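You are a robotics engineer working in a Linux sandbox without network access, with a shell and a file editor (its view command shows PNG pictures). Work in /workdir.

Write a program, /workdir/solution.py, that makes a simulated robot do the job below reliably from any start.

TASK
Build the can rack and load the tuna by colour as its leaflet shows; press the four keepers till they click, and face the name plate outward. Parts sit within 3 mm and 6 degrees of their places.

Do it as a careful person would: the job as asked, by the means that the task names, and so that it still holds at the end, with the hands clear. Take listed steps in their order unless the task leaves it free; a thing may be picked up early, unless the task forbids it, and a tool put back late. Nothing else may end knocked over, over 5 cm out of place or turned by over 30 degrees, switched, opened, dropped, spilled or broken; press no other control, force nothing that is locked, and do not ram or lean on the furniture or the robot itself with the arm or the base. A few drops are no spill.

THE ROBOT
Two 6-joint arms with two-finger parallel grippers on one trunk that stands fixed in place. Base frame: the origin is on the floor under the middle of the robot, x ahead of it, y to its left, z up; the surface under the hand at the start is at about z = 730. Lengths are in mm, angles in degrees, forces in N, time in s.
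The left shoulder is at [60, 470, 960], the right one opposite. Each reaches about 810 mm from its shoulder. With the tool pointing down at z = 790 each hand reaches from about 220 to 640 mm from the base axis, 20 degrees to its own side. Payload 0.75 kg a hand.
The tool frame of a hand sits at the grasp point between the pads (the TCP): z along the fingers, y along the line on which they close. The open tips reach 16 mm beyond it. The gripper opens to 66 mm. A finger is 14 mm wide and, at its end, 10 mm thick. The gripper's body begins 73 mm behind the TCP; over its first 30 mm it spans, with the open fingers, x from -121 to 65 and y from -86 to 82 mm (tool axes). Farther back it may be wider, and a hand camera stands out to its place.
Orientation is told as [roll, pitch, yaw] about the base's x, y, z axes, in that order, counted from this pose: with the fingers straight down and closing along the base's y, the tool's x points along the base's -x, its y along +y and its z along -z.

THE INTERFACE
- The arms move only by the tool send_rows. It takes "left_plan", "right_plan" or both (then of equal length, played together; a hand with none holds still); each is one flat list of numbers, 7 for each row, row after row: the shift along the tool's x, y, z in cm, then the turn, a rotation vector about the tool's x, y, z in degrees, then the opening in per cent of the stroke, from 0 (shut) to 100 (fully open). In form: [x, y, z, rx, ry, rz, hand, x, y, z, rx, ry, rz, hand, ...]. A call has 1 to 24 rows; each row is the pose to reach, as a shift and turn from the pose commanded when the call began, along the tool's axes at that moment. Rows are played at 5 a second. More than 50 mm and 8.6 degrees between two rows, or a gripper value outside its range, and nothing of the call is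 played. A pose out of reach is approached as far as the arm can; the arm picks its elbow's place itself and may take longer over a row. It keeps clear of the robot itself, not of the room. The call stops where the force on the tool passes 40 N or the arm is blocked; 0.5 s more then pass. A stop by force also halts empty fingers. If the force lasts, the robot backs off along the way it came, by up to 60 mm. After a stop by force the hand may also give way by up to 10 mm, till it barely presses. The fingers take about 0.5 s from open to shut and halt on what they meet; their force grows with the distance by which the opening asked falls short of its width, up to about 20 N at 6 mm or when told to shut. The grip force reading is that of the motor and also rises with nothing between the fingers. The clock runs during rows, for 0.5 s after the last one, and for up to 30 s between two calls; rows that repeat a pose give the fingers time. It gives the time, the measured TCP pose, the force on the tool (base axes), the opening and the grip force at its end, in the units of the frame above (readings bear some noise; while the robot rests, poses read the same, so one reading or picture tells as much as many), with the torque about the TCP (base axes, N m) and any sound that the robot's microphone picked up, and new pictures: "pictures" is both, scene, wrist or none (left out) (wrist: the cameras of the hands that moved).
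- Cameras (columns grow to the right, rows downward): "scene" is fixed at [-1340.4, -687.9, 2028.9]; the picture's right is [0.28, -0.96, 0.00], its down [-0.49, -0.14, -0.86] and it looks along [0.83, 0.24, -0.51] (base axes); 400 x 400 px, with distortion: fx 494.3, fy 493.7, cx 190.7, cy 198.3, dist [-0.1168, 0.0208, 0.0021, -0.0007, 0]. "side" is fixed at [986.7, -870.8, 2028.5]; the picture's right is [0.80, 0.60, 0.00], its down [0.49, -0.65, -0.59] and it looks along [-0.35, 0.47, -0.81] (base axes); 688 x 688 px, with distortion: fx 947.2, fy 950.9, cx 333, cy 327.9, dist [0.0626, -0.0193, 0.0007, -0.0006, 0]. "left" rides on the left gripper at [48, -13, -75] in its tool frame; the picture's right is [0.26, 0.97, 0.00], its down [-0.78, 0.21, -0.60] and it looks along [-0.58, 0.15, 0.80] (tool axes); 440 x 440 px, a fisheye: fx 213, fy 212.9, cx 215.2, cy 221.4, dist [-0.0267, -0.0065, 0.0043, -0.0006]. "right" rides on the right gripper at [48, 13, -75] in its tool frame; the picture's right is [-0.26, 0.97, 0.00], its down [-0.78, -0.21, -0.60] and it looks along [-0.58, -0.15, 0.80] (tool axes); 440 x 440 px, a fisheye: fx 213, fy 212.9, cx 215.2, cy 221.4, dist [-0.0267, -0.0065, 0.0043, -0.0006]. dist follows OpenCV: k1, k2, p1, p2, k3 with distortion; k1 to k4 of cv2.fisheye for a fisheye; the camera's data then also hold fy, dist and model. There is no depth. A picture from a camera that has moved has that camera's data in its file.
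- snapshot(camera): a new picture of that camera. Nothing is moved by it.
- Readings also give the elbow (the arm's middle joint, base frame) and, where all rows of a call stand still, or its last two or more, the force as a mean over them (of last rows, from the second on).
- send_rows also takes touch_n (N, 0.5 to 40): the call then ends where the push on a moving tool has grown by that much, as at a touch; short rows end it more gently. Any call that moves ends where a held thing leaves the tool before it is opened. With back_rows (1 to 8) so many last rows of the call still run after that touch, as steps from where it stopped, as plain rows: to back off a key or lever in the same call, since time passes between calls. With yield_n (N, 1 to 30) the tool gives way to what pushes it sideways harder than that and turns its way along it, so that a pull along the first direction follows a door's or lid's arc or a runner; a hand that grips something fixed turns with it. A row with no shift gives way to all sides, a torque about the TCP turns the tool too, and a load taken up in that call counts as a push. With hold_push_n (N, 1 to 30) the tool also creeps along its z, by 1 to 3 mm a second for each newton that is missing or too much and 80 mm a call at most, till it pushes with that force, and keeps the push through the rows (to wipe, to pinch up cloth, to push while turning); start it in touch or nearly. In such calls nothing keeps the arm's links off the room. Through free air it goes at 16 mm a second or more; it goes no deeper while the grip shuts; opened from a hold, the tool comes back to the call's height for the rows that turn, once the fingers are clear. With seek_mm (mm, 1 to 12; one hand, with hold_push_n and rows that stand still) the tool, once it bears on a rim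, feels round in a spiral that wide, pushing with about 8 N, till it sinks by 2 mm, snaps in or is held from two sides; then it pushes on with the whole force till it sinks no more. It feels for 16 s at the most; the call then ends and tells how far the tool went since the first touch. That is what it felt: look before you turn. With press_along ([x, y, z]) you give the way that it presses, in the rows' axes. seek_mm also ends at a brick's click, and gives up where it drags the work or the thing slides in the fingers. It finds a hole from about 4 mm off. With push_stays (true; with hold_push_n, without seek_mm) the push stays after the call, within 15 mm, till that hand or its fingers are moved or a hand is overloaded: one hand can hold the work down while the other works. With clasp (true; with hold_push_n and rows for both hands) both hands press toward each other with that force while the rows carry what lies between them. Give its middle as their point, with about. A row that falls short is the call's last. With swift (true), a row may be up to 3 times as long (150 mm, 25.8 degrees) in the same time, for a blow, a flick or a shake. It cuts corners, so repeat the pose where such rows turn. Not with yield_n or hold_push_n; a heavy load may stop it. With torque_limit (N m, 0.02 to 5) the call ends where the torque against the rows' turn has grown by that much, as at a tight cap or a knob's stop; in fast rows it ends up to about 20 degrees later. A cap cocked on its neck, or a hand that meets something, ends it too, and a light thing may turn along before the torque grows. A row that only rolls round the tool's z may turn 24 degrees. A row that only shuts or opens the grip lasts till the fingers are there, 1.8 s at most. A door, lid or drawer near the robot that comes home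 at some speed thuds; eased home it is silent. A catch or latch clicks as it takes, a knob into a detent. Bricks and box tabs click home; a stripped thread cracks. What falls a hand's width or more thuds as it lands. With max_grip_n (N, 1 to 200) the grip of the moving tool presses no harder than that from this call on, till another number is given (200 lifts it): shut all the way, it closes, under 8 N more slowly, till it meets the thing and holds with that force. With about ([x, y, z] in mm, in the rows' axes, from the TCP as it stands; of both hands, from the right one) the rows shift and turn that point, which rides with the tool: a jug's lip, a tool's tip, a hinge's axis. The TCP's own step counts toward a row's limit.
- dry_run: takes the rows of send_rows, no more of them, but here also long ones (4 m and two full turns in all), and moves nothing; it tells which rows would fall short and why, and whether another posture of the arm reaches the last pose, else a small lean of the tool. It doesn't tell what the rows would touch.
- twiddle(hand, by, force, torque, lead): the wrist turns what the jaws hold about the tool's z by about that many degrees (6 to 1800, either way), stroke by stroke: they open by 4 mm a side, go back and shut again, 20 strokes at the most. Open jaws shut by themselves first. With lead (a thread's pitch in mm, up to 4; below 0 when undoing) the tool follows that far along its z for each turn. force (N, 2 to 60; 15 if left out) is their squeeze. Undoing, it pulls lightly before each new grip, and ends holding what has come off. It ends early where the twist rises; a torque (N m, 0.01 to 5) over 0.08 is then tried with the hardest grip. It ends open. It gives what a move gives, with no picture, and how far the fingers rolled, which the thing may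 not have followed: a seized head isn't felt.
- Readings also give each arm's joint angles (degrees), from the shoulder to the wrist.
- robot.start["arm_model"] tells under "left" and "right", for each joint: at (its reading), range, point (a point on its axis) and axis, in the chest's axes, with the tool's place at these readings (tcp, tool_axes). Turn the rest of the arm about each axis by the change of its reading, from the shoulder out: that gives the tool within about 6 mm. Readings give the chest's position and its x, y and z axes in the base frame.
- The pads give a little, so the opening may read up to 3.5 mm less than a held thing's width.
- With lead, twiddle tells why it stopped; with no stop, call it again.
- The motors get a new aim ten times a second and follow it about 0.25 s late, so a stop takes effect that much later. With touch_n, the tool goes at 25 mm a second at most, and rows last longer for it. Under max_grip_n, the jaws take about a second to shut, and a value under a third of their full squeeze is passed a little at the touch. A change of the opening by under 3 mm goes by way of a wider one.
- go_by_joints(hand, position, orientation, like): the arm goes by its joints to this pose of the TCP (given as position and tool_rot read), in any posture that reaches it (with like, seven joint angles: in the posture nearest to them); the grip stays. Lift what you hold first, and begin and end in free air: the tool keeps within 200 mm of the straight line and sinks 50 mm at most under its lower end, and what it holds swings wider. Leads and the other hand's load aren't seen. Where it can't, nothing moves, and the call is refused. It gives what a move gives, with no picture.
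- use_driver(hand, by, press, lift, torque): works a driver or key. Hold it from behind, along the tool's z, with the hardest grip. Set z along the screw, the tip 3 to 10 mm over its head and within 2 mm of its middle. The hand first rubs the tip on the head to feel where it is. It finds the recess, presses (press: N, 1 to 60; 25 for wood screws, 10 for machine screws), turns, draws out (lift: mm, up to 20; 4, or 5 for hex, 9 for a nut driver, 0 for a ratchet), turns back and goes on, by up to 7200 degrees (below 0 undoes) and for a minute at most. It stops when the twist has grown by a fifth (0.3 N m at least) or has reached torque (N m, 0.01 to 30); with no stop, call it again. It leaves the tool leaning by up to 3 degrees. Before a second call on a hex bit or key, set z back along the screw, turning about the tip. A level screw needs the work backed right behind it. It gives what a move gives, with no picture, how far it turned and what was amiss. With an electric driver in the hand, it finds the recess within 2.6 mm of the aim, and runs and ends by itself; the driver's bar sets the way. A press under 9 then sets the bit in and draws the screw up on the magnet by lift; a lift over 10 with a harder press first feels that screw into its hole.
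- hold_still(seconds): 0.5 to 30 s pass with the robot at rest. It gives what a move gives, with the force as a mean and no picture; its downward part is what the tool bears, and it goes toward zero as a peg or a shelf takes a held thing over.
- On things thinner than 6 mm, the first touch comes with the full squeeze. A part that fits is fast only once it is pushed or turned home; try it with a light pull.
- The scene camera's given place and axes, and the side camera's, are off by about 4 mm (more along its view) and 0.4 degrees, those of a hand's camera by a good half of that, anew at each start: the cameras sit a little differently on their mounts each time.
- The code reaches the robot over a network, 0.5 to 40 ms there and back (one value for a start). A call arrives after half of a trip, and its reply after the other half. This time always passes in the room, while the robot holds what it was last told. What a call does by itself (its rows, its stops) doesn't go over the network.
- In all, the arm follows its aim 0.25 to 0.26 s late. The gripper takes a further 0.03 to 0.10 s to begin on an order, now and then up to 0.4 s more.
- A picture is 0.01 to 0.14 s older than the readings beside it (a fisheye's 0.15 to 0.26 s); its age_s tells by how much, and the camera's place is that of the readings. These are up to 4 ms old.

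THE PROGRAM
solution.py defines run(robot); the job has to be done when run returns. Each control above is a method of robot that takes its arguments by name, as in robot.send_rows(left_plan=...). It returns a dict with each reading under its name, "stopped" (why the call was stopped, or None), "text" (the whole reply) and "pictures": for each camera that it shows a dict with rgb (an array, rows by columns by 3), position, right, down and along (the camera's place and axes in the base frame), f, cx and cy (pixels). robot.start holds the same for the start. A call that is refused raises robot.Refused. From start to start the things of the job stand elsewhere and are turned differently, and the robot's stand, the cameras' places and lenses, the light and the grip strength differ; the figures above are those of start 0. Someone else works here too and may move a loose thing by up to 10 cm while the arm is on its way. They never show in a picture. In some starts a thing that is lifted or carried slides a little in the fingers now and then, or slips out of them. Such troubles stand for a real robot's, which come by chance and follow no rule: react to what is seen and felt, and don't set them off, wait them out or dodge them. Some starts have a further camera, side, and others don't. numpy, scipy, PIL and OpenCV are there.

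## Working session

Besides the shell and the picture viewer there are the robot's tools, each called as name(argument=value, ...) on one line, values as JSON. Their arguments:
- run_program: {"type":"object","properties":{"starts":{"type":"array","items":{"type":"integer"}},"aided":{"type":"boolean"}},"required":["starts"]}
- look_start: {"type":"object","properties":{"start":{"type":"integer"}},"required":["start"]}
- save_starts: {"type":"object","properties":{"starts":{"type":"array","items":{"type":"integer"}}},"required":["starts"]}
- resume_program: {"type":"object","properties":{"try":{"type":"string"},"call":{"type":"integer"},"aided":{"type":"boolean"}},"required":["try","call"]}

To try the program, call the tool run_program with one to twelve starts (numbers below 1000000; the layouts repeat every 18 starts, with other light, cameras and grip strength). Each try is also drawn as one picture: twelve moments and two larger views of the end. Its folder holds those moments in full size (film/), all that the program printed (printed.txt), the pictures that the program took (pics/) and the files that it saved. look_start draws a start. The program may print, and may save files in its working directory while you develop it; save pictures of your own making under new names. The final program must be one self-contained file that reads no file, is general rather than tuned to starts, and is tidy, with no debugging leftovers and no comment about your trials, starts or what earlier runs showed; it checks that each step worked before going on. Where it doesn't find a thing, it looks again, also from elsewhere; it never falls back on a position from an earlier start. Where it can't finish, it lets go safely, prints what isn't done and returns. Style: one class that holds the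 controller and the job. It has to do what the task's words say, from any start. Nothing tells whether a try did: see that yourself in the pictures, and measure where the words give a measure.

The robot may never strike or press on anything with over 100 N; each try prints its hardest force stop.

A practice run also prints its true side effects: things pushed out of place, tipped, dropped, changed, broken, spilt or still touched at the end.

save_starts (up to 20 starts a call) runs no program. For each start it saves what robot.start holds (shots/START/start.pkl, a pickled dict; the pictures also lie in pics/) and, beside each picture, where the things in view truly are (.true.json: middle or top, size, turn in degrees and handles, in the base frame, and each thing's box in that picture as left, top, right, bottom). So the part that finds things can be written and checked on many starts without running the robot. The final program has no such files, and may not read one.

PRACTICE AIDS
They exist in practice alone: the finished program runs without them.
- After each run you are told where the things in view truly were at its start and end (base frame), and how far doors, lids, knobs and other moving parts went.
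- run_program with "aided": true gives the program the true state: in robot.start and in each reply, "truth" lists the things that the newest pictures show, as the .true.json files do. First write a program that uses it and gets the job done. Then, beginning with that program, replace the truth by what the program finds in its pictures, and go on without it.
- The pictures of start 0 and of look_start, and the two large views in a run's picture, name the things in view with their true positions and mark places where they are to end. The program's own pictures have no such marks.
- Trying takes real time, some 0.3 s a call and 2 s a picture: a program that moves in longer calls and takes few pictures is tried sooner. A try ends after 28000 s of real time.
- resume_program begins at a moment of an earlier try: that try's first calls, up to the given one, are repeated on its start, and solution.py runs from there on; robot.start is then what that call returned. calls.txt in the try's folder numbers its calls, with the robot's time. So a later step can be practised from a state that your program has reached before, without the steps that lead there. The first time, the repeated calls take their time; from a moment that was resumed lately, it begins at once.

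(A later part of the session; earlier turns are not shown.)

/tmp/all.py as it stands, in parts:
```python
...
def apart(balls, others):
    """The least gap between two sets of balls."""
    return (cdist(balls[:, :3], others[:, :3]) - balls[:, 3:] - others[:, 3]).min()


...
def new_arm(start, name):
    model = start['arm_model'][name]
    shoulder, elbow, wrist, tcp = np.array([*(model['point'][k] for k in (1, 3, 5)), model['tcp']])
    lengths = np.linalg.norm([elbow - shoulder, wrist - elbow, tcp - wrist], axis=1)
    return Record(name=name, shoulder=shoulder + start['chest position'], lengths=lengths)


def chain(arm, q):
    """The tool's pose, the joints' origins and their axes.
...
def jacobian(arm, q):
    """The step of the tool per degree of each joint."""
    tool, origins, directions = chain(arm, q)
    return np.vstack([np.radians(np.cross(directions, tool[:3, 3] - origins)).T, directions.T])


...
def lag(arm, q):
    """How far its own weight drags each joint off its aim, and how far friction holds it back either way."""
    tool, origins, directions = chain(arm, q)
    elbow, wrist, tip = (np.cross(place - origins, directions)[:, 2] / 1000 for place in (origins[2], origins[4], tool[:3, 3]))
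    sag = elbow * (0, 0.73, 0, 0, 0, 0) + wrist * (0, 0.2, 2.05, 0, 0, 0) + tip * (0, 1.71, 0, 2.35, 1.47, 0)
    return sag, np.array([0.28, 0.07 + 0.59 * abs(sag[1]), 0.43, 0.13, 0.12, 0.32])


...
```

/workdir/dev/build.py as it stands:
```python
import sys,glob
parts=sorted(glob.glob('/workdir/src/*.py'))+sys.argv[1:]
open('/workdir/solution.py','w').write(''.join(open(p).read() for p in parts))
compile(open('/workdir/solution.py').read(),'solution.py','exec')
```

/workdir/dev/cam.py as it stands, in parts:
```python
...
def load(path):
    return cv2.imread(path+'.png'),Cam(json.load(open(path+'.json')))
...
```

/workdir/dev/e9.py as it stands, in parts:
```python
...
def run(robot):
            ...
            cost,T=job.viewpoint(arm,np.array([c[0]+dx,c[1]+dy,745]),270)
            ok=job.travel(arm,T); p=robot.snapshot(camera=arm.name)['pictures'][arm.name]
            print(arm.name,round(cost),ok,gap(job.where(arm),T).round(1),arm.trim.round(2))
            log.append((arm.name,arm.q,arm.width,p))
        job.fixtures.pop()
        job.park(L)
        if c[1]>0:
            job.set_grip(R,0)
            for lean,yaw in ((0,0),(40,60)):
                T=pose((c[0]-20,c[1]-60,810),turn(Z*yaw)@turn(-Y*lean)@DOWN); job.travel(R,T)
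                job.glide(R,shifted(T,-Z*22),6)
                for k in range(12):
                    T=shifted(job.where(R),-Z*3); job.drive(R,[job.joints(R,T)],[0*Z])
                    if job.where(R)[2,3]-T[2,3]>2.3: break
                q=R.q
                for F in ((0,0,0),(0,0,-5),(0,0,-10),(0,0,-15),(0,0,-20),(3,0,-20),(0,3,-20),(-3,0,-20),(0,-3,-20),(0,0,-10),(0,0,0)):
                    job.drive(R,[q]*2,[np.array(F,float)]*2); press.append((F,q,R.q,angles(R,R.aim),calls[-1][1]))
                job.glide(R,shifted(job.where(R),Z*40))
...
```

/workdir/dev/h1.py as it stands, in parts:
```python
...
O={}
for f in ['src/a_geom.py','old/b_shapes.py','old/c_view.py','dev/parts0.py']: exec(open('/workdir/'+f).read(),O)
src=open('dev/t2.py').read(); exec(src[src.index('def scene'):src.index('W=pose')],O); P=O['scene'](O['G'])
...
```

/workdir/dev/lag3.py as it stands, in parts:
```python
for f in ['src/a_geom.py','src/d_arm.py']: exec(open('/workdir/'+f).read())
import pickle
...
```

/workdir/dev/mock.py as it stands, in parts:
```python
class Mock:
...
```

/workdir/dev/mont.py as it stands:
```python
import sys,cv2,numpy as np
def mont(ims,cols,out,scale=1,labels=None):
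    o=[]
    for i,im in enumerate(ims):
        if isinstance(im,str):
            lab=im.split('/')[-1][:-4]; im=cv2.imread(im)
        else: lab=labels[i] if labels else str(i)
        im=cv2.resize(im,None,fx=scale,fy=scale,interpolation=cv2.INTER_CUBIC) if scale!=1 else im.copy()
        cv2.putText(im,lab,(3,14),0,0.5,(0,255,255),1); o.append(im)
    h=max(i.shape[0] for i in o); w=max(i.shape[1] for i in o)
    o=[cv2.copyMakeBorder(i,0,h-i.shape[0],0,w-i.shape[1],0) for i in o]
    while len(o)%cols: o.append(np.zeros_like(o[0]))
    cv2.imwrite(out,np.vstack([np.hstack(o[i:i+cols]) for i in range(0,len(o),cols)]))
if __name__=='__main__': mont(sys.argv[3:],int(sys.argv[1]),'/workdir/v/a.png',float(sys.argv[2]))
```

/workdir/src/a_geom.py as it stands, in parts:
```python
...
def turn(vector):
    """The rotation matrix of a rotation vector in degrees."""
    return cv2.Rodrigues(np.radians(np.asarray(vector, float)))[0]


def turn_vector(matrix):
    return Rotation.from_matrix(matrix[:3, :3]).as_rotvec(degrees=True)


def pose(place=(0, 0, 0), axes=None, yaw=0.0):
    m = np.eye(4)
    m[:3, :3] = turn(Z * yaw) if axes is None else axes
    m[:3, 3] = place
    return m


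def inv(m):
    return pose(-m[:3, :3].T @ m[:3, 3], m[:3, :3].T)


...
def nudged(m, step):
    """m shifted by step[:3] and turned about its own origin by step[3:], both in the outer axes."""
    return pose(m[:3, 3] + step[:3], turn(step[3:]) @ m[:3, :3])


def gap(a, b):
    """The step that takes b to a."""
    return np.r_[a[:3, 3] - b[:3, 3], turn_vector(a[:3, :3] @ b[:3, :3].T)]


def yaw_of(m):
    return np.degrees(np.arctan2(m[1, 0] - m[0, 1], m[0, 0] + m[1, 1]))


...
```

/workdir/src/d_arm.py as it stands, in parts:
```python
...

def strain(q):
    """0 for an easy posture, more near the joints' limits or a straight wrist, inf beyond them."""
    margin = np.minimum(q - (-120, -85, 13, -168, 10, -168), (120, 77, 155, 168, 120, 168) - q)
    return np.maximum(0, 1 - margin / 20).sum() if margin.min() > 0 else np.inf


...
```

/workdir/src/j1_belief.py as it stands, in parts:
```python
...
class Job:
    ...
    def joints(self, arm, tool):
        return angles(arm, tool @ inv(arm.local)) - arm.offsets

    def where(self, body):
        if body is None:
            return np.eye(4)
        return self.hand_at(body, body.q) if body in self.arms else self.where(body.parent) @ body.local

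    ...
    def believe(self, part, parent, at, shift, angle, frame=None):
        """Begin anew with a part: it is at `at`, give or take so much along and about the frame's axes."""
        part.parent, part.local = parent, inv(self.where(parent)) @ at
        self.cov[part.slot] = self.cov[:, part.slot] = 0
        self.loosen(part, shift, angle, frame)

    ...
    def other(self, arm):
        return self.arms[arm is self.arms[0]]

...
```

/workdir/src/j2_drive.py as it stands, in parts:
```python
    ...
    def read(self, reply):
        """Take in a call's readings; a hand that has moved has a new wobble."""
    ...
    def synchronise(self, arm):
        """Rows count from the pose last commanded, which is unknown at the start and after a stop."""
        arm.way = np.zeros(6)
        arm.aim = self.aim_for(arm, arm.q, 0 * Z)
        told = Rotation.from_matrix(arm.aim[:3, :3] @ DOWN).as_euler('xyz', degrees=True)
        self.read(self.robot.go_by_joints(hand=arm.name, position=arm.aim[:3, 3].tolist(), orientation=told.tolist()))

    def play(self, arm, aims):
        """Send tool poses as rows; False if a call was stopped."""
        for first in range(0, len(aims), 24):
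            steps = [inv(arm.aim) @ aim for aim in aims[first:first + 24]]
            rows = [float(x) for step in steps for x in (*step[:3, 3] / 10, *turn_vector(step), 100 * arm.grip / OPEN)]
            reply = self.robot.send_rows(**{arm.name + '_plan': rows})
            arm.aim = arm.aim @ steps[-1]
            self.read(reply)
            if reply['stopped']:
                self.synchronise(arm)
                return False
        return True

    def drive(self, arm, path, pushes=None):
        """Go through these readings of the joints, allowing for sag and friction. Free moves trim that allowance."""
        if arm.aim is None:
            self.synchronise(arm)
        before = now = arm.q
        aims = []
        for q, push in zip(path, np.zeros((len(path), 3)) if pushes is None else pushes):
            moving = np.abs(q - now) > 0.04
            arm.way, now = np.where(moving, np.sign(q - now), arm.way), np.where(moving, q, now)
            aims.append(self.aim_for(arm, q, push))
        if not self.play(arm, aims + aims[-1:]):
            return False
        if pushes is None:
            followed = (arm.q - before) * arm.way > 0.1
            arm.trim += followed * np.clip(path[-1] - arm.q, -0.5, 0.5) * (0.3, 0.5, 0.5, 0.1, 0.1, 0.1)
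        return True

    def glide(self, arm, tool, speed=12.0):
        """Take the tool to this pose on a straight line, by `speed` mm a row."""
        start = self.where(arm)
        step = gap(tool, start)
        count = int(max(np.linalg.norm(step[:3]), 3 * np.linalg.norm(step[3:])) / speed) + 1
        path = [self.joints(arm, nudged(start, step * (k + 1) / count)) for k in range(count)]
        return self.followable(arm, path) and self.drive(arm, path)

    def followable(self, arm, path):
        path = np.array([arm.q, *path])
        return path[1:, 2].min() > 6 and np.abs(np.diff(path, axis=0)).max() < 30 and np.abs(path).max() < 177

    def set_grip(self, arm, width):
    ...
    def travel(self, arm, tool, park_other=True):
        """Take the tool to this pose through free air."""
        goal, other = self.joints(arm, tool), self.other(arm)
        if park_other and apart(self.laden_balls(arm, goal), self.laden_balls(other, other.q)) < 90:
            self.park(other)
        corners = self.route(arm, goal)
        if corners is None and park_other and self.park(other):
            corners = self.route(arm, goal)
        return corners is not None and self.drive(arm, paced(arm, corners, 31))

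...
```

```bash
cd /workdir && python - <<'EOF'
s=open('src/j2_drive.py').read()
s=s.replace("""        goal, other = self.joints(arm, tool), self.other(arm)
""","""        goal, other = self.joints(arm, tool), self.other(arm)
        if not usable(goal):
            return False
""")
s=s.replace("""        return self.followable(arm, path) and self.drive(arm, path)

    def followable(self, arm, path):
        path = np.array([arm.q, *path])
        return path[1:, 2].min() > 6 and np.abs(np.diff(path, axis=0)).max() < 30 and np.abs(path).max() < 177
""","""        return self.drive(arm, path)
""")
s=s.replace("""        if arm.aim is None:
            self.synchronise(arm)
        before = now = arm.q
""","""        if not all(usable(q) for q in path) or np.abs(np.diff([arm.q, *path], axis=0)).max() > 40:
            return False
        if arm.aim is None:
            self.synchronise(arm)
        before = now = arm.q
""")
open('src/j2_drive.py','w').write(s)
s=open('src/d_arm.py').read()
s=s.replace('''def strain(q):
    """0 for an easy posture, more near the joints' limits or a straight wrist, inf beyond them."""
    margin = np.minimum(q - (-120, -85, 13, -168, 10, -168), (120, 77, 155, 168, 120, 168) - q)
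    return np.maximum(0, 1 - margin / 20).sum() if margin.min() > 0 else np.inf
''','''def margins(q):
    return np.minimum(q - (-130, -90, 5, -175, 2, -175), (130, 81, 164, 175, 125, 175) - q)


def usable(q):
    return margins(q).min() > 0


def strain(q):
    """0 for an easy posture, more near the joints' limits or a straight wrist, inf where too little is to spare."""
    spare = margins(q) - (8, 3, 8, 8, 8, 8)
    return np.maximum(0, 1 - spare / (20, 5, 20, 20, 20, 20)).sum() if spare.min() > 0 else np.inf
''')
open('src/d_arm.py','w').write(s)
s=open('dev/e9.py').read()
s=s.replace("(c[0]-20,c[1]-60,810)","(c[0]-45,c[1]-92,810)")
open('dev/e9.py','w').write(s)
EOF
python dev/build.py dev/e9.py && cd /tmp && python - <<'EOF'
exec(open('/workdir/dev/tools.py').read()); exec(open('/workdir/dev/mock.py').read()); exec(open('/workdir/dev/e9.py').read())
import io,contextlib
for n in (10,0,1,9):
    m=Mock(n); b=io.StringIO()
    with contextlib.redirect_stdout(b): run(m)
    print(m.t,m.calls,'False' in b.getvalue())
EOF
```

```text
92.00000000000001 64 False
34.7 13 False
32.7 13 False
34.099999999999994 13 FalseTraceback (most recent call last):
  File "<string>", line 30, in run
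  File "/tmp/all.py", line 911, in drive
    if not self.play(arm, aims + aims[-1:]):
           ~~~~~~~~~^^^^^^^^^^^^^^^^^^^^^^^
  File "/tmp/all.py", line 891, in play
    reply = self.robot.send_rows(**{arm.name + '_plan': rows})
  File "<string>", line 8, in spy
  File "<string>", line 19, in send_rows
AssertionError: ('row', array([ 0.  ,  0.  , -0.  , 14.  ,  3.36, -0.91]))
```

```bash
cd /workdir && python - <<'EOF'
s=open('src/j2_drive.py').read()
s=s.replace('''        """Send tool poses as rows; False if a call was stopped."""
''','''        """Send tool poses as rows, long steps in parts; False if a call was stopped."""
        aims = [aim for a, b in zip([arm.aim, *aims], aims) for aim in between(a, b, 48, 8.3)]
''')
s=s.replace('''        start = self.where(arm)
        step = gap(tool, start)
        count = int(max(np.linalg.norm(step[:3]), 3 * np.linalg.norm(step[3:])) / speed) + 1
        path = [self.joints(arm, nudged(start, step * (k + 1) / count)) for k in range(count)]
        return self.drive(arm, path)
''','''        return self.drive(arm, [self.joints(arm, stop) for stop in between(self.where(arm), tool, speed, speed / 3)])
''')
open('src/j2_drive.py','w').write(s)
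s=open('src/a_geom.py').read()
s=s.replace('''def yaw_of(m):''','''def between(a, b, shift, angle):
    """Poses from after a up to b, at most so far apart."""
    step = gap(b, a)
    count = int(max(np.linalg.norm(step[:3]) / shift, np.linalg.norm(step[3:]) / angle)) + 1
    return [nudged(a, step * (k + 1) / count) for k in range(count)]


def yaw_of(m):''')
open('src/a_geom.py','w').write(s)
EOF
python dev/build.py dev/e9.py && cd /tmp && python - <<'EOF'
exec(open('/workdir/dev/tools.py').read()); exec(open('/workdir/dev/mock.py').read()); exec(open('/workdir/dev/e9.py').read())
m=Mock(10); run(m)
for p in pickle.load(open('log.pkl','rb'))[3]: print(p[0],p[1],p[3]-p[1])
EOF
```

```text
right 16 True [-0.   0.9 -0.1  0.3  0.1 -0.2] [-0.01 -0.02 -0.02 -0.05  0.   -0.  ]
right 3 True [ 0.5  0.5  0.2  0.1  0.  -0.3] [ 0.   -0.03  0.01 -0.06  0.01 -0.03]
right 2 True [ 0.3  0.1  0.5  0.  -0.1 -0.1] [ 0.   -0.02  0.03 -0.06  0.01 -0.03]
right 3 True [ 0.  -0.3 -0.1 -0.  -0.1  0.2] [ 0.01  0.01 -0.02 -0.06  0.03 -0.02]
right 2 True [-0.6 -0.1  0.3  0.1  0.2 -0.1] [ 0.02  0.02 -0.01 -0.06  0.   -0.02]
left 5 True [-0.3 -0.3  0.3  0.  -0.   0. ] [-0.    0.04 -0.03 -0.    0.    0.03]
left 3 True [-0.6  0.8  0.3  0.1  0.2 -0.3] [-0.01  0.05 -0.01 -0.02 -0.03  0.01]
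left 2 True [ 0.1  0.7 -0.7  0.1  0.   0. ] [-0.02  0.02 -0.02 -0.03 -0.02  0.01]
(0, 0, 0) [48.26 71.47 39.99 -1.68 68.44 46.68] [ 0.3  -0.44 -0.16 -0.2  -0.12 -0.31]
(0, 0, -5) [48.26 71.47 39.99 -1.68 68.44 46.68] [-0.26  0.18  0.18  0.09 -0.14  0.34]
(0, 0, -10) [48.26 71.47 39.99 -1.68 68.44 46.68] [-0.26 -0.88 -0.33  0.11  0.09  0.34]
(0, 0, -15) [48.26 71.47 39.99 -1.68 68.44 46.68] [-0.26 -0.26  0.02  0.13 -0.17 -0.3 ]
(0, 0, -20) [48.26 71.47 39.99 -1.68 68.44 46.68] [-0.26  0.35  0.36 -0.1   0.06 -0.3 ]
(3, 0, -20) [48.26 71.47 39.99 -1.68 68.44 46.68] [-1.94  0.26  0.2  -0.83 -0.57 -0.3 ]
(0, 3, -20) [48.26 71.47 39.99 -1.68 68.44 46.68] [ 1.82  0.25  0.19  0.8  -0.66  0.39]
(-3, 0, -20) [48.26 71.47 39.99 -1.68 68.44 46.68] [1.43 0.45 0.52 0.62 0.68 0.34]
(0, -3, -20) [48.26 71.47 39.99 -1.68 68.44 46.68] [-1.78  0.46  0.54 -0.74  0.53  0.29]
(0, 0, -10) [48.26 71.47 39.99 -1.68 68.44 46.68] [ 0.3  -0.88 -0.33  0.11 -0.15 -0.3 ]
(0, 0, 0) [48.26 71.47 39.99 -1.68 68.44 46.68] [ 0.3  -2.11 -1.02  0.06  0.12 -0.31]
(0, 0, 0) [ 44.5   55.25  84.82  84.84  10.18 -97.74] [ 1.51  3.42 -4.93 -0.08 17.61  5.15]
(0, 0, -5) [ 44.5   55.25  84.82  84.84  10.18 -97.74] [ 2.79  6.08 -8.32  1.37 27.15  9.08]
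(0, 0, -10) [ 44.5   55.25  84.82  84.84  10.18 -97.74] [   4.55   12.08  -14.25 -170.67   39.8    18.2 ]
(0, 0, -15) [ 44.5   55.25  84.82  84.84  10.18 -97.74] [   5.66   21.07  -25.07 -184.29   54.11   26.71]
(0, 0, -20) [ 44.5   55.25  84.82  84.84  10.18 -97.74] [   5.52   31.32  -39.54 -196.29   67.15   37.81]
(3, 0, -20) [ 44.5   55.25  84.82  84.84  10.18 -97.74] [   4.45   40.66  -56.13 -209.6    75.2    46.96]
(0, 3, -20) [ 44.5   55.25  84.82  84.84  10.18 -97.74] [   3.68   47.59  -70.4  -211.32   79.03   45.31]
(-3, 0, -20) [ 44.5   55.25  84.82  84.84  10.18 -97.74] [   3.51   50.01  -75.43 -209.87   79.79   44.94]
(0, -3, -20) [ 44.5   55.25  84.82  84.84  10.18 -97.74] [   3.51   50.12  -75.67 -209.76   79.82   48.61]Traceback (most recent call last):
  File "<string>", line 30, in run
  File "/tmp/all.py", line 919, in drive
    if not self.play(arm, aims + aims[-1:]):
           ~~~~~~~~~^^^^^^^^^^^^^^^^^^^^^^^
  File "/tmp/all.py", line 895, in play
    aims = [aim for a, b in zip([arm.aim, *aims], aims) for aim in between(a, b, 48, 8.3)]
                                                                   ~~~~~~~^^^^^^^^^^^^^^^
  File "/tmp/all.py", line 64, in between
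    step = gap(b, a)
  File "/tmp/all.py", line 59, in gap
    return np.r_[a[:3, 3] - b[:3, 3], turn_vector(a[:3, :3] @ b[:3, :3].T)]
                                      ~~~~~~~~~~~^^^^^^^^^^^^^^^^^^^^^^^^^
  File "/tmp/all.py", line 30, in turn_vector
    return Rotation.from_matrix(matrix[:3, :3]).as_rotvec(degrees=True)
           ~~~~~~~~~~~~~~~~~~~~^^^^^^^^^^^^^^^^
  File "scipy/spatial/transform/_rotation.pyx", line 1143, in scipy.spatial.transform._rotation.Rotation.from_matrix
ValueError: Non-positive determinant (left-handed or null coordinate frame) in rotation matrix 0: [[ 0.  0. -0.]
 [ 0.  0. -0.]
 [ 0.  0. -0.]].
```

```bash
cd /workdir && python - <<'EOF'
s=open('src/j2_drive.py').read()
s=s.replace('''            steps = [inv(arm.aim) @ aim for aim in aims[first:first + 24]]
''','''            batch = aims[first:first + 24]
            steps, arm.aim = [inv(arm.aim) @ aim for aim in batch], batch[-1]
''').replace('''            arm.aim = arm.aim @ steps[-1]
''','')
open('src/j2_drive.py','w').write(s)
s=open('src/a_geom.py').read()
s=s.replace("return [nudged(a, step * (k + 1) / count) for k in range(count)]","return [nudged(a, step * k / count) for k in range(1, count)] + [b]")
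open('src/a_geom.py','w').write(s)
s=open('src/j1_belief.py').read()
s=s.replace("""        part.parent, part.local = parent, inv(self.where(parent)) @ at
""","""        local = inv(self.where(parent)) @ at
        part.parent, part.local = parent, pose(local[:3, 3], turn(turn_vector(local)))
""")
open('src/j1_belief.py','w').write(s)
s=open('dev/e9.py').read()
s=s.replace("((0,0),(40,60))","((0,0),(40,-10))")
open('dev/e9.py','w').write(s)
EOF
python dev/build.py dev/e9.py && cd /tmp && python - <<'EOF'
exec(open('/workdir/dev/tools.py').read()); exec(open('/workdir/dev/mock.py').read()); exec(open('/workdir/dev/e9.py').read())
m=Mock(10); run(m)
for p in pickle.load(open('log.pkl','rb'))[3][-7:]: print(p[0],p[1],p[3]-p[1])
EOF
```

```text
right 16 True [-0.   0.9 -0.1  0.3  0.1 -0.2] [-0.01 -0.02 -0.02 -0.05  0.   -0.  ]
right 3 True [ 0.5  0.5  0.2  0.1  0.  -0.3] [ 0.   -0.03  0.01 -0.06  0.01 -0.03]
right 2 True [ 0.3  0.1  0.5  0.  -0.1 -0.1] [ 0.   -0.02  0.03 -0.06  0.01 -0.03]
right 3 True [ 0.  -0.3 -0.1 -0.  -0.1  0.2] [ 0.01  0.01 -0.02 -0.06  0.03 -0.02]
right 2 True [-0.6 -0.1  0.3  0.1  0.2 -0.1] [ 0.02  0.02 -0.01 -0.06  0.   -0.02]
left 5 True [-0.3 -0.3  0.3  0.  -0.   0. ] [-0.    0.04 -0.03 -0.    0.    0.03]
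left 3 True [-0.6  0.8  0.3  0.1  0.2 -0.3] [-0.01  0.05 -0.01 -0.02 -0.03  0.01]
left 2 True [ 0.1  0.7 -0.7  0.1  0.   0. ] [-0.02  0.02 -0.02 -0.03 -0.02  0.01]
(0, 0, -20) [ 60.77  64.82  63.51 -52.83  50.52 104.08] [-0.25  0.34  0.49  2.89 -0.88 -0.31]
(3, 0, -20) [ 60.77  64.82  63.51 -52.83  50.52 104.08] [-1.95  0.28  0.36  2.27 -0.85 -0.31]
(0, 3, -20) [ 60.77  64.82  63.51 -52.83  50.52 104.08] [ 1.82  0.22  0.26  2.79 -1.82 -0.26]
(-3, 0, -20) [ 60.77  64.82  63.51 -52.83  50.52 104.08] [ 1.44  0.41  0.61  3.51 -0.91  0.32]
(0, -3, -20) [ 60.77  64.82  63.51 -52.83  50.52 104.08] [-1.77  0.47  0.71  2.98  0.06  0.27]
(0, 0, -10) [ 60.77  64.82  63.51 -52.83  50.52 104.08] [ 0.31 -0.86 -0.21  1.26 -0.33 -0.32]
(0, 0, 0) [ 60.77  64.82  63.51 -52.83  50.52 104.08] [ 0.31 -2.07 -0.9  -0.37  0.23 -0.32]
```

run_program(starts=[0,1,9,10], aided=true)

```text
start 0: the program ran to its end; ended at 38 s after 21 calls; force stops 0; side effects: none; picture: runs/010_start0/film.png
truly, at the start (base frame, mm): bamboo plinth middle [586.0, -105.0, 752.0], turned -90.0 degrees; stepped side middle [614.0, 177.0, 789.0], turned 180.0 degrees; stepped side middle [666.0, 177.0, 789.0], turned 180.0 degrees; collared rod middle [408.0, 177.0, 759.0], turned -90.0 degrees; collared rod middle [448.0, 177.0, 759.0], turned -90.0 degrees; collared rod middle [488.0, 177.0, 759.0], turned -90.0 degrees; collared rod middle [528.0, 177.0, 759.0], turned -90.0 degrees; small tuna can middle [424.0, -418.0, 778.0], turned 180.0 degrees; small tuna can middle [534.0, -356.0, 778.0], turned 180.0 degrees; small tuna can middle [424.0, -294.0, 778.0], turned 180.0 degrees; small tuna can middle [424.0, -480.0, 778.0], turned 180.0 degrees; small tuna can middle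 [534.0, -418.0, 778.0], turned 180.0 degrees; small tuna can middle [424.0, -356.0, 778.0], turned 180.0 degrees; small tuna can middle [534.0, -294.0, 778.0], turned 180.0 degrees; small tuna can middle [534.0, -480.0, 778.0], turned 180.0 degrees; name plate middle [425.0, -105.0, 764.0], turned -90.0 degrees
truly, at the end (base frame, mm): bamboo plinth middle [586.0, -105.0, 752.0], turned -90.0 degrees; stepped side middle [614.0, 177.0, 789.0], turned 180.0 degrees; stepped side middle [666.0, 177.0, 789.0], turned 180.0 degrees; collared rod middle [408.0, 177.0, 759.0], turned -90.0 degrees; collared rod middle [448.0, 177.0, 759.0], turned -90.0 degrees; collared rod middle [488.0, 177.0, 759.0], turned -90.0 degrees; collared rod middle [528.0, 177.0, 759.0], turned -90.0 degrees; small tuna can middle [424.0, -418.0, 778.0], turned 180.0 degrees; small tuna can middle [534.0, -356.0, 778.0], turned 180.0 degrees; small tuna can middle [424.0, -294.0, 778.0], turned 180.0 degrees; small tuna can middle [424.0, -480.0, 778.0], turned 180.0 degrees; small tuna can middle [534.0, -418.0, 778.0], turned 180.0 degrees; small tuna can middle [424.0, -356.0, 778.0], turned 180.0 degrees; small tuna can middle [534.0, -294.0, 778.0], turned 180.0 degrees; small tuna can middle [534.0, -480.0, 778.0], turned 180.0 degrees; name plate middle [425.0, -105.0, 764.0], turned -90.0 degrees
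right 7 True [-0.4  0.6 -1.4 -0.2  0.2  0.2] [-0.   -0.24  0.35  0.   -0.06  0.05]
right 3 True [-0.2 -0.3 -1.5 -0.2 -0.  -0.1] [-0.02 -0.25  0.23  0.02 -0.03  0.03]
right 2 True [-0.8  0.6 -0.2 -0.2  0.2 -0. ] [-0.07 -0.23  0.22  0.05 -0.04  0.  ]
right 2 True [-0.7 -0.1 -0.9 -0.1  0.  -0.4] [-0.06 -0.18  0.05  0.05 -0.01 -0.03]
right 2 True [-0.8 -0.7  0.6  0.1 -0.1  0.1] [-0.02 -0.09 -0.06  0.04 -0.01  0.  ]
left 28 True [-2.8 -0.6 -0.5  0.1  0.1 -0.1] [ 0.06  0.06 -0.19 -0.02  0.03 -0.01]
left 2 True [ 1.9  0.2 -0.4 -0.  -0.   0. ] [ 0.01 -0.1   0.03 -0.02  0.01 -0.02]
left 12 True [ 0.5  1.3 -0.7 -0.1 -0.2  0.3] [-0.02 -0.02 -0.21 -0.02  0.06 -0.01]

start 1: the program ran to its end; ended at 35 s after 21 calls; force stops 0; side effects: none; picture: runs/010_start1/film.png
truly, at the start (base frame, mm): bamboo plinth middle [486.0, -5.0, 752.0], turned -90.0 degrees; stepped side middle [514.0, 277.0, 789.0], turned 180.0 degrees; stepped side middle [566.0, 277.0, 789.0], turned 180.0 degrees; collared rod middle [308.0, 277.0, 759.0], turned -90.0 degrees; collared rod middle [348.0, 277.0, 759.0], turned -90.0 degrees; collared rod middle [388.0, 277.0, 759.0], turned -90.0 degrees; collared rod middle [428.0, 277.0, 759.0], turned -90.0 degrees; small tuna can middle [324.0, -318.0, 778.0], turned 180.0 degrees; small tuna can middle [434.0, -256.0, 778.0], turned 180.0 degrees; small tuna can middle [324.0, -194.0, 778.0], turned 180.0 degrees; small tuna can middle [324.0, -380.0, 778.0], turned 180.0 degrees; small tuna can middle [434.0, -318.0, 778.0], turned 180.0 degrees; small tuna can middle [324.0, -256.0, 778.0], turned 180.0 degrees; small tuna can middle [434.0, -194.0, 778.0], turned 180.0 degrees; small tuna can middle [434.0, -380.0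, 778.0], turned 180.0 degrees; name plate middle [325.0, -5.0, 764.0], turned -90.0 degrees
truly, at the end (base frame, mm): bamboo plinth middle [486.0, -5.0, 752.0], turned -90.0 degrees; stepped side middle [514.0, 277.0, 789.0], turned 180.0 degrees; stepped side middle [566.0, 277.0, 789.0], turned 180.0 degrees; collared rod middle [308.0, 277.0, 759.0], turned -90.0 degrees; collared rod middle [348.0, 277.0, 759.0], turned -90.0 degrees; collared rod middle [388.0, 277.0, 759.0], turned -90.0 degrees; collared rod middle [428.0, 277.0, 759.0], turned -90.0 degrees; small tuna can middle [324.0, -318.0, 778.0], turned 180.0 degrees; small tuna can middle [434.0, -256.0, 778.0], turned 180.0 degrees; small tuna can middle [324.0, -194.0, 778.0], turned 180.0 degrees; small tuna can middle [324.0, -380.0, 778.0], turned 180.0 degrees; small tuna can middle [434.0, -318.0, 778.0], turned 180.0 degrees; small tuna can middle [324.0, -256.0, 778.0], turned 180.0 degrees; small tuna can middle [434.0, -194.0, 778.0], turned 180.0 degrees; small tuna can middle [434.0, -380.0, 778.0], turned 180.0 degrees; name plate middle [325.0, -5.0, 764.0], turned -90.0 degrees
right 7 True [-0.3 -1.1  0.2 -0.2  0.1  0.2] [-0.03 -0.05  0.04  0.01 -0.02  0.01]
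right 4 True [ 1.1  1.4 -2.   0.  -0.  -0.1] [-0.07 -0.25  0.11  0.    0.01 -0.01]
right 2 True [-2.5 -0.6  2.   0.2 -0.1  0.2] [-0.05 -0.   -0.14 -0.02  0.02  0.03]
right 2 True [-0.6 -0.5  1.  -0.2  0.  -0. ] [-0.05  0.1  -0.15  0.01  0.    0.01]
right 2 True [ 1.3  0.8 -0.1  0.1  0.2 -0. ] [-0.08 -0.08  0.1   0.   -0.04 -0.01]
left 7 True [-0.2 -0.6  1.8  0.   0.  -0.2] [ 0.16 -0.13  0.26 -0.01 -0.03  0.04]
left 4 True [-1.9  2.7 -0.5 -0.   0.3  0.4] [ 0.05  0.03  0.01  0.   -0.04  0.04]
left 2 True [ 1.3  1.8 -0.9 -0.3  0.2 -0.1] [-0.06 -0.12  0.16  0.03 -0.06 -0.01]

start 9: the program ran to its end; ended at 37 s after 21 calls; force stops 0; side effects: none; picture: runs/010_start9/film.png
truly, at the start (base frame, mm): bamboo plinth middle [531.0, -100.0, 752.0], turned -89.0 degrees; stepped side middle [554.0, 182.0, 789.0], turned -179.0 degrees; stepped side middle [606.0, 183.0, 789.0], turned -179.0 degrees; collared rod middle [348.0, 179.0, 759.0], turned -89.0 degrees; collared rod middle [388.0, 179.0, 759.0], turned -89.0 degrees; collared rod middle [428.0, 180.0, 759.0], turned -89.0 degrees; collared rod middle [468.0, 181.0, 759.0], turned -89.0 degrees; small tuna can middle [374.0, -416.0, 778.0], turned -179.0 degrees; small tuna can middle [483.0, -352.0, 778.0], turned -179.0 degrees; small tuna can middle [372.0, -292.0, 778.0], turned -179.0 degrees; small tuna can middle [375.0, -478.0, 778.0], turned -179.0 degrees; small tuna can middle [484.0, -414.0, 778.0], turned -179.0 degrees; small tuna can middle [373.0, -354.0, 778.0], turned -179.0 degrees; small tuna can middle [482.0, -290.0, 778.0], turned -179.0 degrees; small tuna can middle [485.0, -476.0, 778.0], turned -179.0 degrees; name plate middle [370.0, -103.0, 764.0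], turned -89.0 degrees
truly, at the end (base frame, mm): bamboo plinth middle [531.0, -100.0, 752.0], turned -89.0 degrees; stepped side middle [554.0, 182.0, 789.0], turned -179.0 degrees; stepped side middle [606.0, 183.0, 789.0], turned -179.0 degrees; collared rod middle [348.0, 179.0, 759.0], turned -89.0 degrees; collared rod middle [388.0, 179.0, 759.0], turned -89.0 degrees; collared rod middle [428.0, 180.0, 759.0], turned -89.0 degrees; collared rod middle [468.0, 181.0, 759.0], turned -89.0 degrees; small tuna can middle [374.0, -416.0, 778.0], turned -179.0 degrees; small tuna can middle [483.0, -352.0, 778.0], turned -179.0 degrees; small tuna can middle [372.0, -292.0, 778.0], turned -179.0 degrees; small tuna can middle [375.0, -478.0, 778.0], turned -179.0 degrees; small tuna can middle [484.0, -414.0, 778.0], turned -179.0 degrees; small tuna can middle [373.0, -354.0, 778.0], turned -179.0 degrees; small tuna can middle [482.0, -290.0, 778.0], turned -179.0 degrees; small tuna can middle [485.0, -476.0, 778.0], turned -179.0 degrees; name plate middle [370.0, -103.0, 764.0], turned -89.0 degrees
right 5 True [-0.7  0.8  0.5  0.1  0.1 -0. ] [ 0.   -0.16 -0.01 -0.01  0.01  0.02]
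right 3 True [-0.  -0.1  0.7 -0.1 -0.2 -0. ] [-0.01 -0.06 -0.06 -0.    0.02  0.01]
right 2 True [-0.  -0.4  0.7 -0.1 -0.1 -0. ] [-0.    0.   -0.09  0.01  0.02  0.01]
right 2 True [ 0.2  0.1 -0.4 -0.1  0.1  0. ] [-0.03 -0.02 -0.09  0.02  0.03 -0.  ]
right 2 True [-0.2 -0.3 -0.1  0.1 -0.1  0.1] [-0.01  0.02 -0.17  0.01  0.04  0.02]
left 26 True [-1.1 -1.7 -1.7 -0.1  0.2 -0.1] [ 0.   -0.18  0.2   0.02 -0.01 -0.02]
left 4 True [ 0.9  0.6  0.4  0.   0.  -0. ] [-0.04 -0.21  0.29  0.02 -0.02 -0.04]
left 2 True [-1.4  1.1 -0.2  0.3  0.2  0.1] [-0.03 -0.08  0.05 -0.   -0.02 -0.02]

start 10: the program ran to its end; ended at 83 s after 58 calls; force stops 0; side effects: none; picture: runs/010_start10/film.png
truly, at the start (base frame, mm): bamboo plinth middle [486.0, 45.0, 752.0], turned -90.0 degrees; stepped side middle [514.0, 327.0, 789.0], turned 180.0 degrees; stepped side middle [566.0, 327.0, 789.0], turned 180.0 degrees; collared rod middle [308.0, 327.0, 759.0], turned -90.0 degrees; collared rod middle [348.0, 327.0, 759.0], turned -90.0 degrees; collared rod middle [388.0, 327.0, 759.0], turned -90.0 degrees; collared rod middle [428.0, 327.0, 759.0], turned -90.0 degrees; small tuna can middle [324.0, -268.0, 778.0], turned 180.0 degrees; small tuna can middle [434.0, -206.0, 778.0], turned 180.0 degrees; small tuna can middle [324.0, -144.0, 778.0], turned 180.0 degrees; small tuna can middle [324.0, -330.0, 778.0], turned 180.0 degrees; small tuna can middle [434.0, -268.0, 778.0], turned 180.0 degrees; small tuna can middle [324.0, -206.0, 778.0], turned 180.0 degrees; small tuna can middle [434.0, -144.0, 778.0], turned 180.0 degrees; small tuna can middle [434.0, -330.0, 778.0], turned 180.0 degrees; name plate middle [325.0, 45.0, 764.0], turned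 -90.0 degrees
truly, at the end (base frame, mm): bamboo plinth middle [486.0, 45.0, 752.0], turned -90.0 degrees; stepped side middle [514.0, 327.0, 789.0], turned 180.0 degrees; stepped side middle [566.0, 327.0, 789.0], turned 180.0 degrees; collared rod middle [308.0, 327.0, 759.0], turned -90.0 degrees; collared rod middle [348.0, 327.0, 759.0], turned -90.0 degrees; collared rod middle [388.0, 327.0, 759.0], turned -90.0 degrees; collared rod middle [428.0, 327.0, 759.0], turned -90.0 degrees; small tuna can middle [324.0, -268.0, 778.0], turned 180.0 degrees; small tuna can middle [434.0, -206.0, 778.0], turned 180.0 degrees; small tuna can middle [324.0, -144.0, 778.0], turned 180.0 degrees; small tuna can middle [324.0, -330.0, 778.0], turned 180.0 degrees; small tuna can middle [434.0, -268.0, 778.0], turned 180.0 degrees; small tuna can middle [324.0, -206.0, 778.0], turned 180.0 degrees; small tuna can middle [434.0, -144.0, 778.0], turned 180.0 degrees; small tuna can middle [434.0, -330.0, 778.0], turned 180.0 degrees; name plate middle [325.0, 45.0, 764.0], turned -90.0 degrees
right 16 True [-1.8 -0.6 -1.6 -0.1  0.3  0.1] [-0.08  0.1  -0.07 -0.02 -0.03 -0.02]
right 3 True [ 2.   1.1 -0.5 -0.2  0.2 -0.1] [-0.1  -0.15  0.18 -0.01 -0.07 -0.05]
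right 2 True [-1.4 -1.5 -0.4  0.1  0.1 -0.2] [-0.06  0.02 -0.07 -0.02 -0.05 -0.05]
right 3 True [-0.2 -3.2 -0.3 -0.2 -0.1 -0.1] [ 0.08  0.07 -0.15  0.   -0.04 -0.02]
right 2 True [-1.3 -0.7 -1.  -0.   0.1 -0. ] [ 0.1   0.14 -0.36  0.   -0.02 -0.01]
left 5 True [-3.3  0.6  1.5 -0.   0.3 -0.3] [ 0.06  0.18 -0.16  0.   -0.01 -0.02]
left 3 True [-0.5 -1.  -1.6  0.1  0.   0.1] [ 0.12  0.12 -0.24  0.    0.01  0.01]
left 2 True [ 0.9  1.7 -0.8 -0.3  0.1 -0.1] [ 0.03 -0.01 -0.13  0.03 -0.   -0.03]
```

```bash
cd /workdir && cat > dev/p1.py <<'EOF'
exec(open('/workdir/dev/tools.py').read())
start,log,calls,press=pickle.load(open('runs/010_start10/log.pkl','rb'))
a=new_arm(start,'right')
for F,q0,q,aim,r in press:
    J=jacobian(a,q); f=np.array(r['right_wrist_force']); tau=np.degrees(J[:3].T)@f/1000+J[3:].T@r['right_ft_torque']; sag,play=lag(a,q)
    print(F,'moved',gap(chain(a,q)[0],chain(a,q0)[0])[:3].round(1),'F',f,'defl',(q-aim-sag),'tau',tau)
print([c[1]['right_position'][2] for c in calls[14:]])
ims=[]
for st in (0,1,9,10):
    start,log,calls,press=pickle.load(open(f'runs/010_start{st}/log.pkl','rb'))
    if st in(0,1): ims+=[l[3]['rgb'][:340,:,::-1] for l in log]
mont(ims,4,'v/a.png')
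EOF
python dev/p1.py
```

```text
(0, 0, 0) moved [-0.   0.   0.1] F [-7.5 -8.1  5.3] defl [ 0.25 -0.85 -0.16  0.13  0.12  0.36] tau [-0.02 -1.04  1.7   0.05  2.19  0.07]
(0, 0, -5) moved [ 0.1  0.1 -0. ] F [-8.  -7.6 10.7] defl [ 0.27 -1.21 -1.02  0.08  0.6   0.4 ] tau [ 0.44 -4.16  0.11  0.17  2.16  0.02]
(0, 0, -10) moved [-0.   0.   0.1] F [-6.3 -6.4  4.3] defl [ 0.24 -0.14 -1.43 -0.08  0.72  0.35] tau [ 0.19 -0.89  1.33  0.07  1.73  0.01]
(0, 0, -15) moved [ 0.1 -0.   0. ] F [1.  1.6 9.5] defl [ 0.24 -0.73 -1.82 -0.07  0.75  0.34] tau [ 0.16 -5.62 -3.11  0.08 -0.23  0.03]
(0, 0, -20) moved [ 0.1  0.  -0. ] F [ 3.7  4.7 13.6] defl [ 0.24 -1.62 -1.61 -0.07  0.2   0.35] tau [ 0.2  -8.68 -5.47  0.18 -1.03  0.04]
(3, 0, -20) moved [ 0.1 -0.  -0.1] F [-4.   2.  14.4] defl [ 1.85 -1.61 -1.3   0.88  0.67  0.11] tau [ 2.41 -7.82 -3.58  0.84  0.41  0.04]
(0, 3, -20) moved [ 0.  -0.1  0. ] F [ 2.8 -1.5 24.6] defl [-1.86 -3.72  0.46 -0.42 -0.35 -0.47] tau [ -1.66 -13.75  -6.85  -0.57   0.22  -0.1 ]
(-3, 0, -20) moved [ 0.  -0.1  0.1] F [ 4.9  0.7 18.8] defl [-2.01 -3.43 -0.83 -0.53 -0.71 -0.39] tau [ -1.76 -11.36  -6.43  -0.54  -0.72  -0.04]
(0, -3, -20) moved [ 0.1 -0.1 -0. ] F [ 3.7  7.6 19.1] defl [ 1.22 -3.47 -0.75  0.78 -0.9  -0.29] tau [  1.34 -12.28  -7.75   0.58  -1.55   0.02]
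(0, 0, -10) moved [-0.   0.   0.1] F [-5.5 -6.3 11.3] defl [-0.29 -2.02 -0.15 -0.17  0.07 -0.24] tau [-0.01 -5.   -0.85 -0.11  1.6  -0.09]
(0, 0, 0) moved [-0.6  0.4  1. ] F [ 8.2  8.4 -2.3] defl [-0.31  0.49  0.31  0.08 -0.25  0.29] tau [-0.27 -0.76 -2.74 -0.09 -2.3   0.03]
(0, 0, 0) moved [0.6 1.2 0.2] F [-1.  -2.1  2.2] defl [ 0.29 -0.7   0.2   0.35  0.15 -0.26] tau [-0.5  -0.78  0.14 -0.    0.57  0.07]
(0, 0, -5) moved [0.4 0.9 0.1] F [3.7 7.  0.5] defl [ 0.25  0.16 -0.72 -0.52  0.03 -0.04] tau [ 1.15 -1.66 -2.65 -0.64 -1.34 -0.07]
(0, 0, -10) moved [ 0.1  0.4 -0. ] F [3.8 4.1 4.7] defl [-0.35 -0.61 -0.78 -1.36 -0.25  0.66] tau [ 0.03 -3.74 -3.24 -1.06 -0.79 -0.01]
(0, 0, -15) moved [ 0.1  0.5 -0.1] F [-2.5 -5.6 17.7] defl [-0.31 -2.66 -0.68 -1.99  0.39  0.45] tau [-1.05 -8.94 -3.28 -1.52  1.52 -0.02]
(0, 0, -20) moved [0.1 0.3 0. ] F [ 6.4  5.7 12.3] defl [-0.43 -1.83 -1.68 -2.56  0.22  0.44] tau [-0.55 -8.43 -6.26 -2.22 -0.79 -0.03]
(3, 0, -20) moved [ 0.3  0.4 -0.2] F [-2.7 -0.3 24.4] defl [ 1.23 -3.4  -1.58 -1.82  0.12  0.24] tau [  0.99 -13.51  -6.68  -2.06   0.62   0.05]
(0, 3, -20) moved [ 0.2  0.4 -0. ] F [ -0.1 -10.1  26.3] defl [-2.01 -3.33 -1.58 -2.33  1.22 -0.51] tau [ -3.75 -13.24  -4.87  -2.63   2.55  -0.11]
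(-3, 0, -20) moved [ 0.1  0.3 -0. ] F [ 4.2 -3.2 23.9] defl [-2.15 -3.48 -1.95 -2.98  0.34 -0.39] tau [ -2.93 -13.41  -6.85  -3.09   1.15  -0.1 ]
(0, -3, -20) moved [ 0.2  0.4 -0.1] F [-2.6  0.4 25.2] defl [ 1.13 -3.37 -2.36 -2.25 -0.27 -0.12] tau [  1.37 -14.12  -7.15  -2.26   0.4   -0.04]
(0, 0, -10) moved [0.1 0.5 0. ] F [-1.4 -2.8  8.2] defl [-0.39 -0.37 -1.5  -0.47  0.65 -0.15] tau [-0.47 -4.09 -1.42 -0.58  0.7   0.02]
(0, 0, 0) moved [0.  2.9 2.2] F [-1.9 -4.6  0.5] defl [-0.1   0.86 -0.92  0.43  0.39  0.02] tau [-1.03  0.47  1.3   0.34  0.85  0.15]
[784.2, 780.6, 779.0, 778.9, 779.0, 778.9, 779.0, 778.9, 778.9, 778.8, 778.9, 779.0, 778.9, 779.0, 779.9, 817.8, 811.3, 790.9, 787.3, 782.8, 779.6, 779.6, 779.8, 779.7, 779.6, 779.5, 779.6, 779.4, 779.6, 779.6, 779.5, 779.6, 781.8, 820.0]
```

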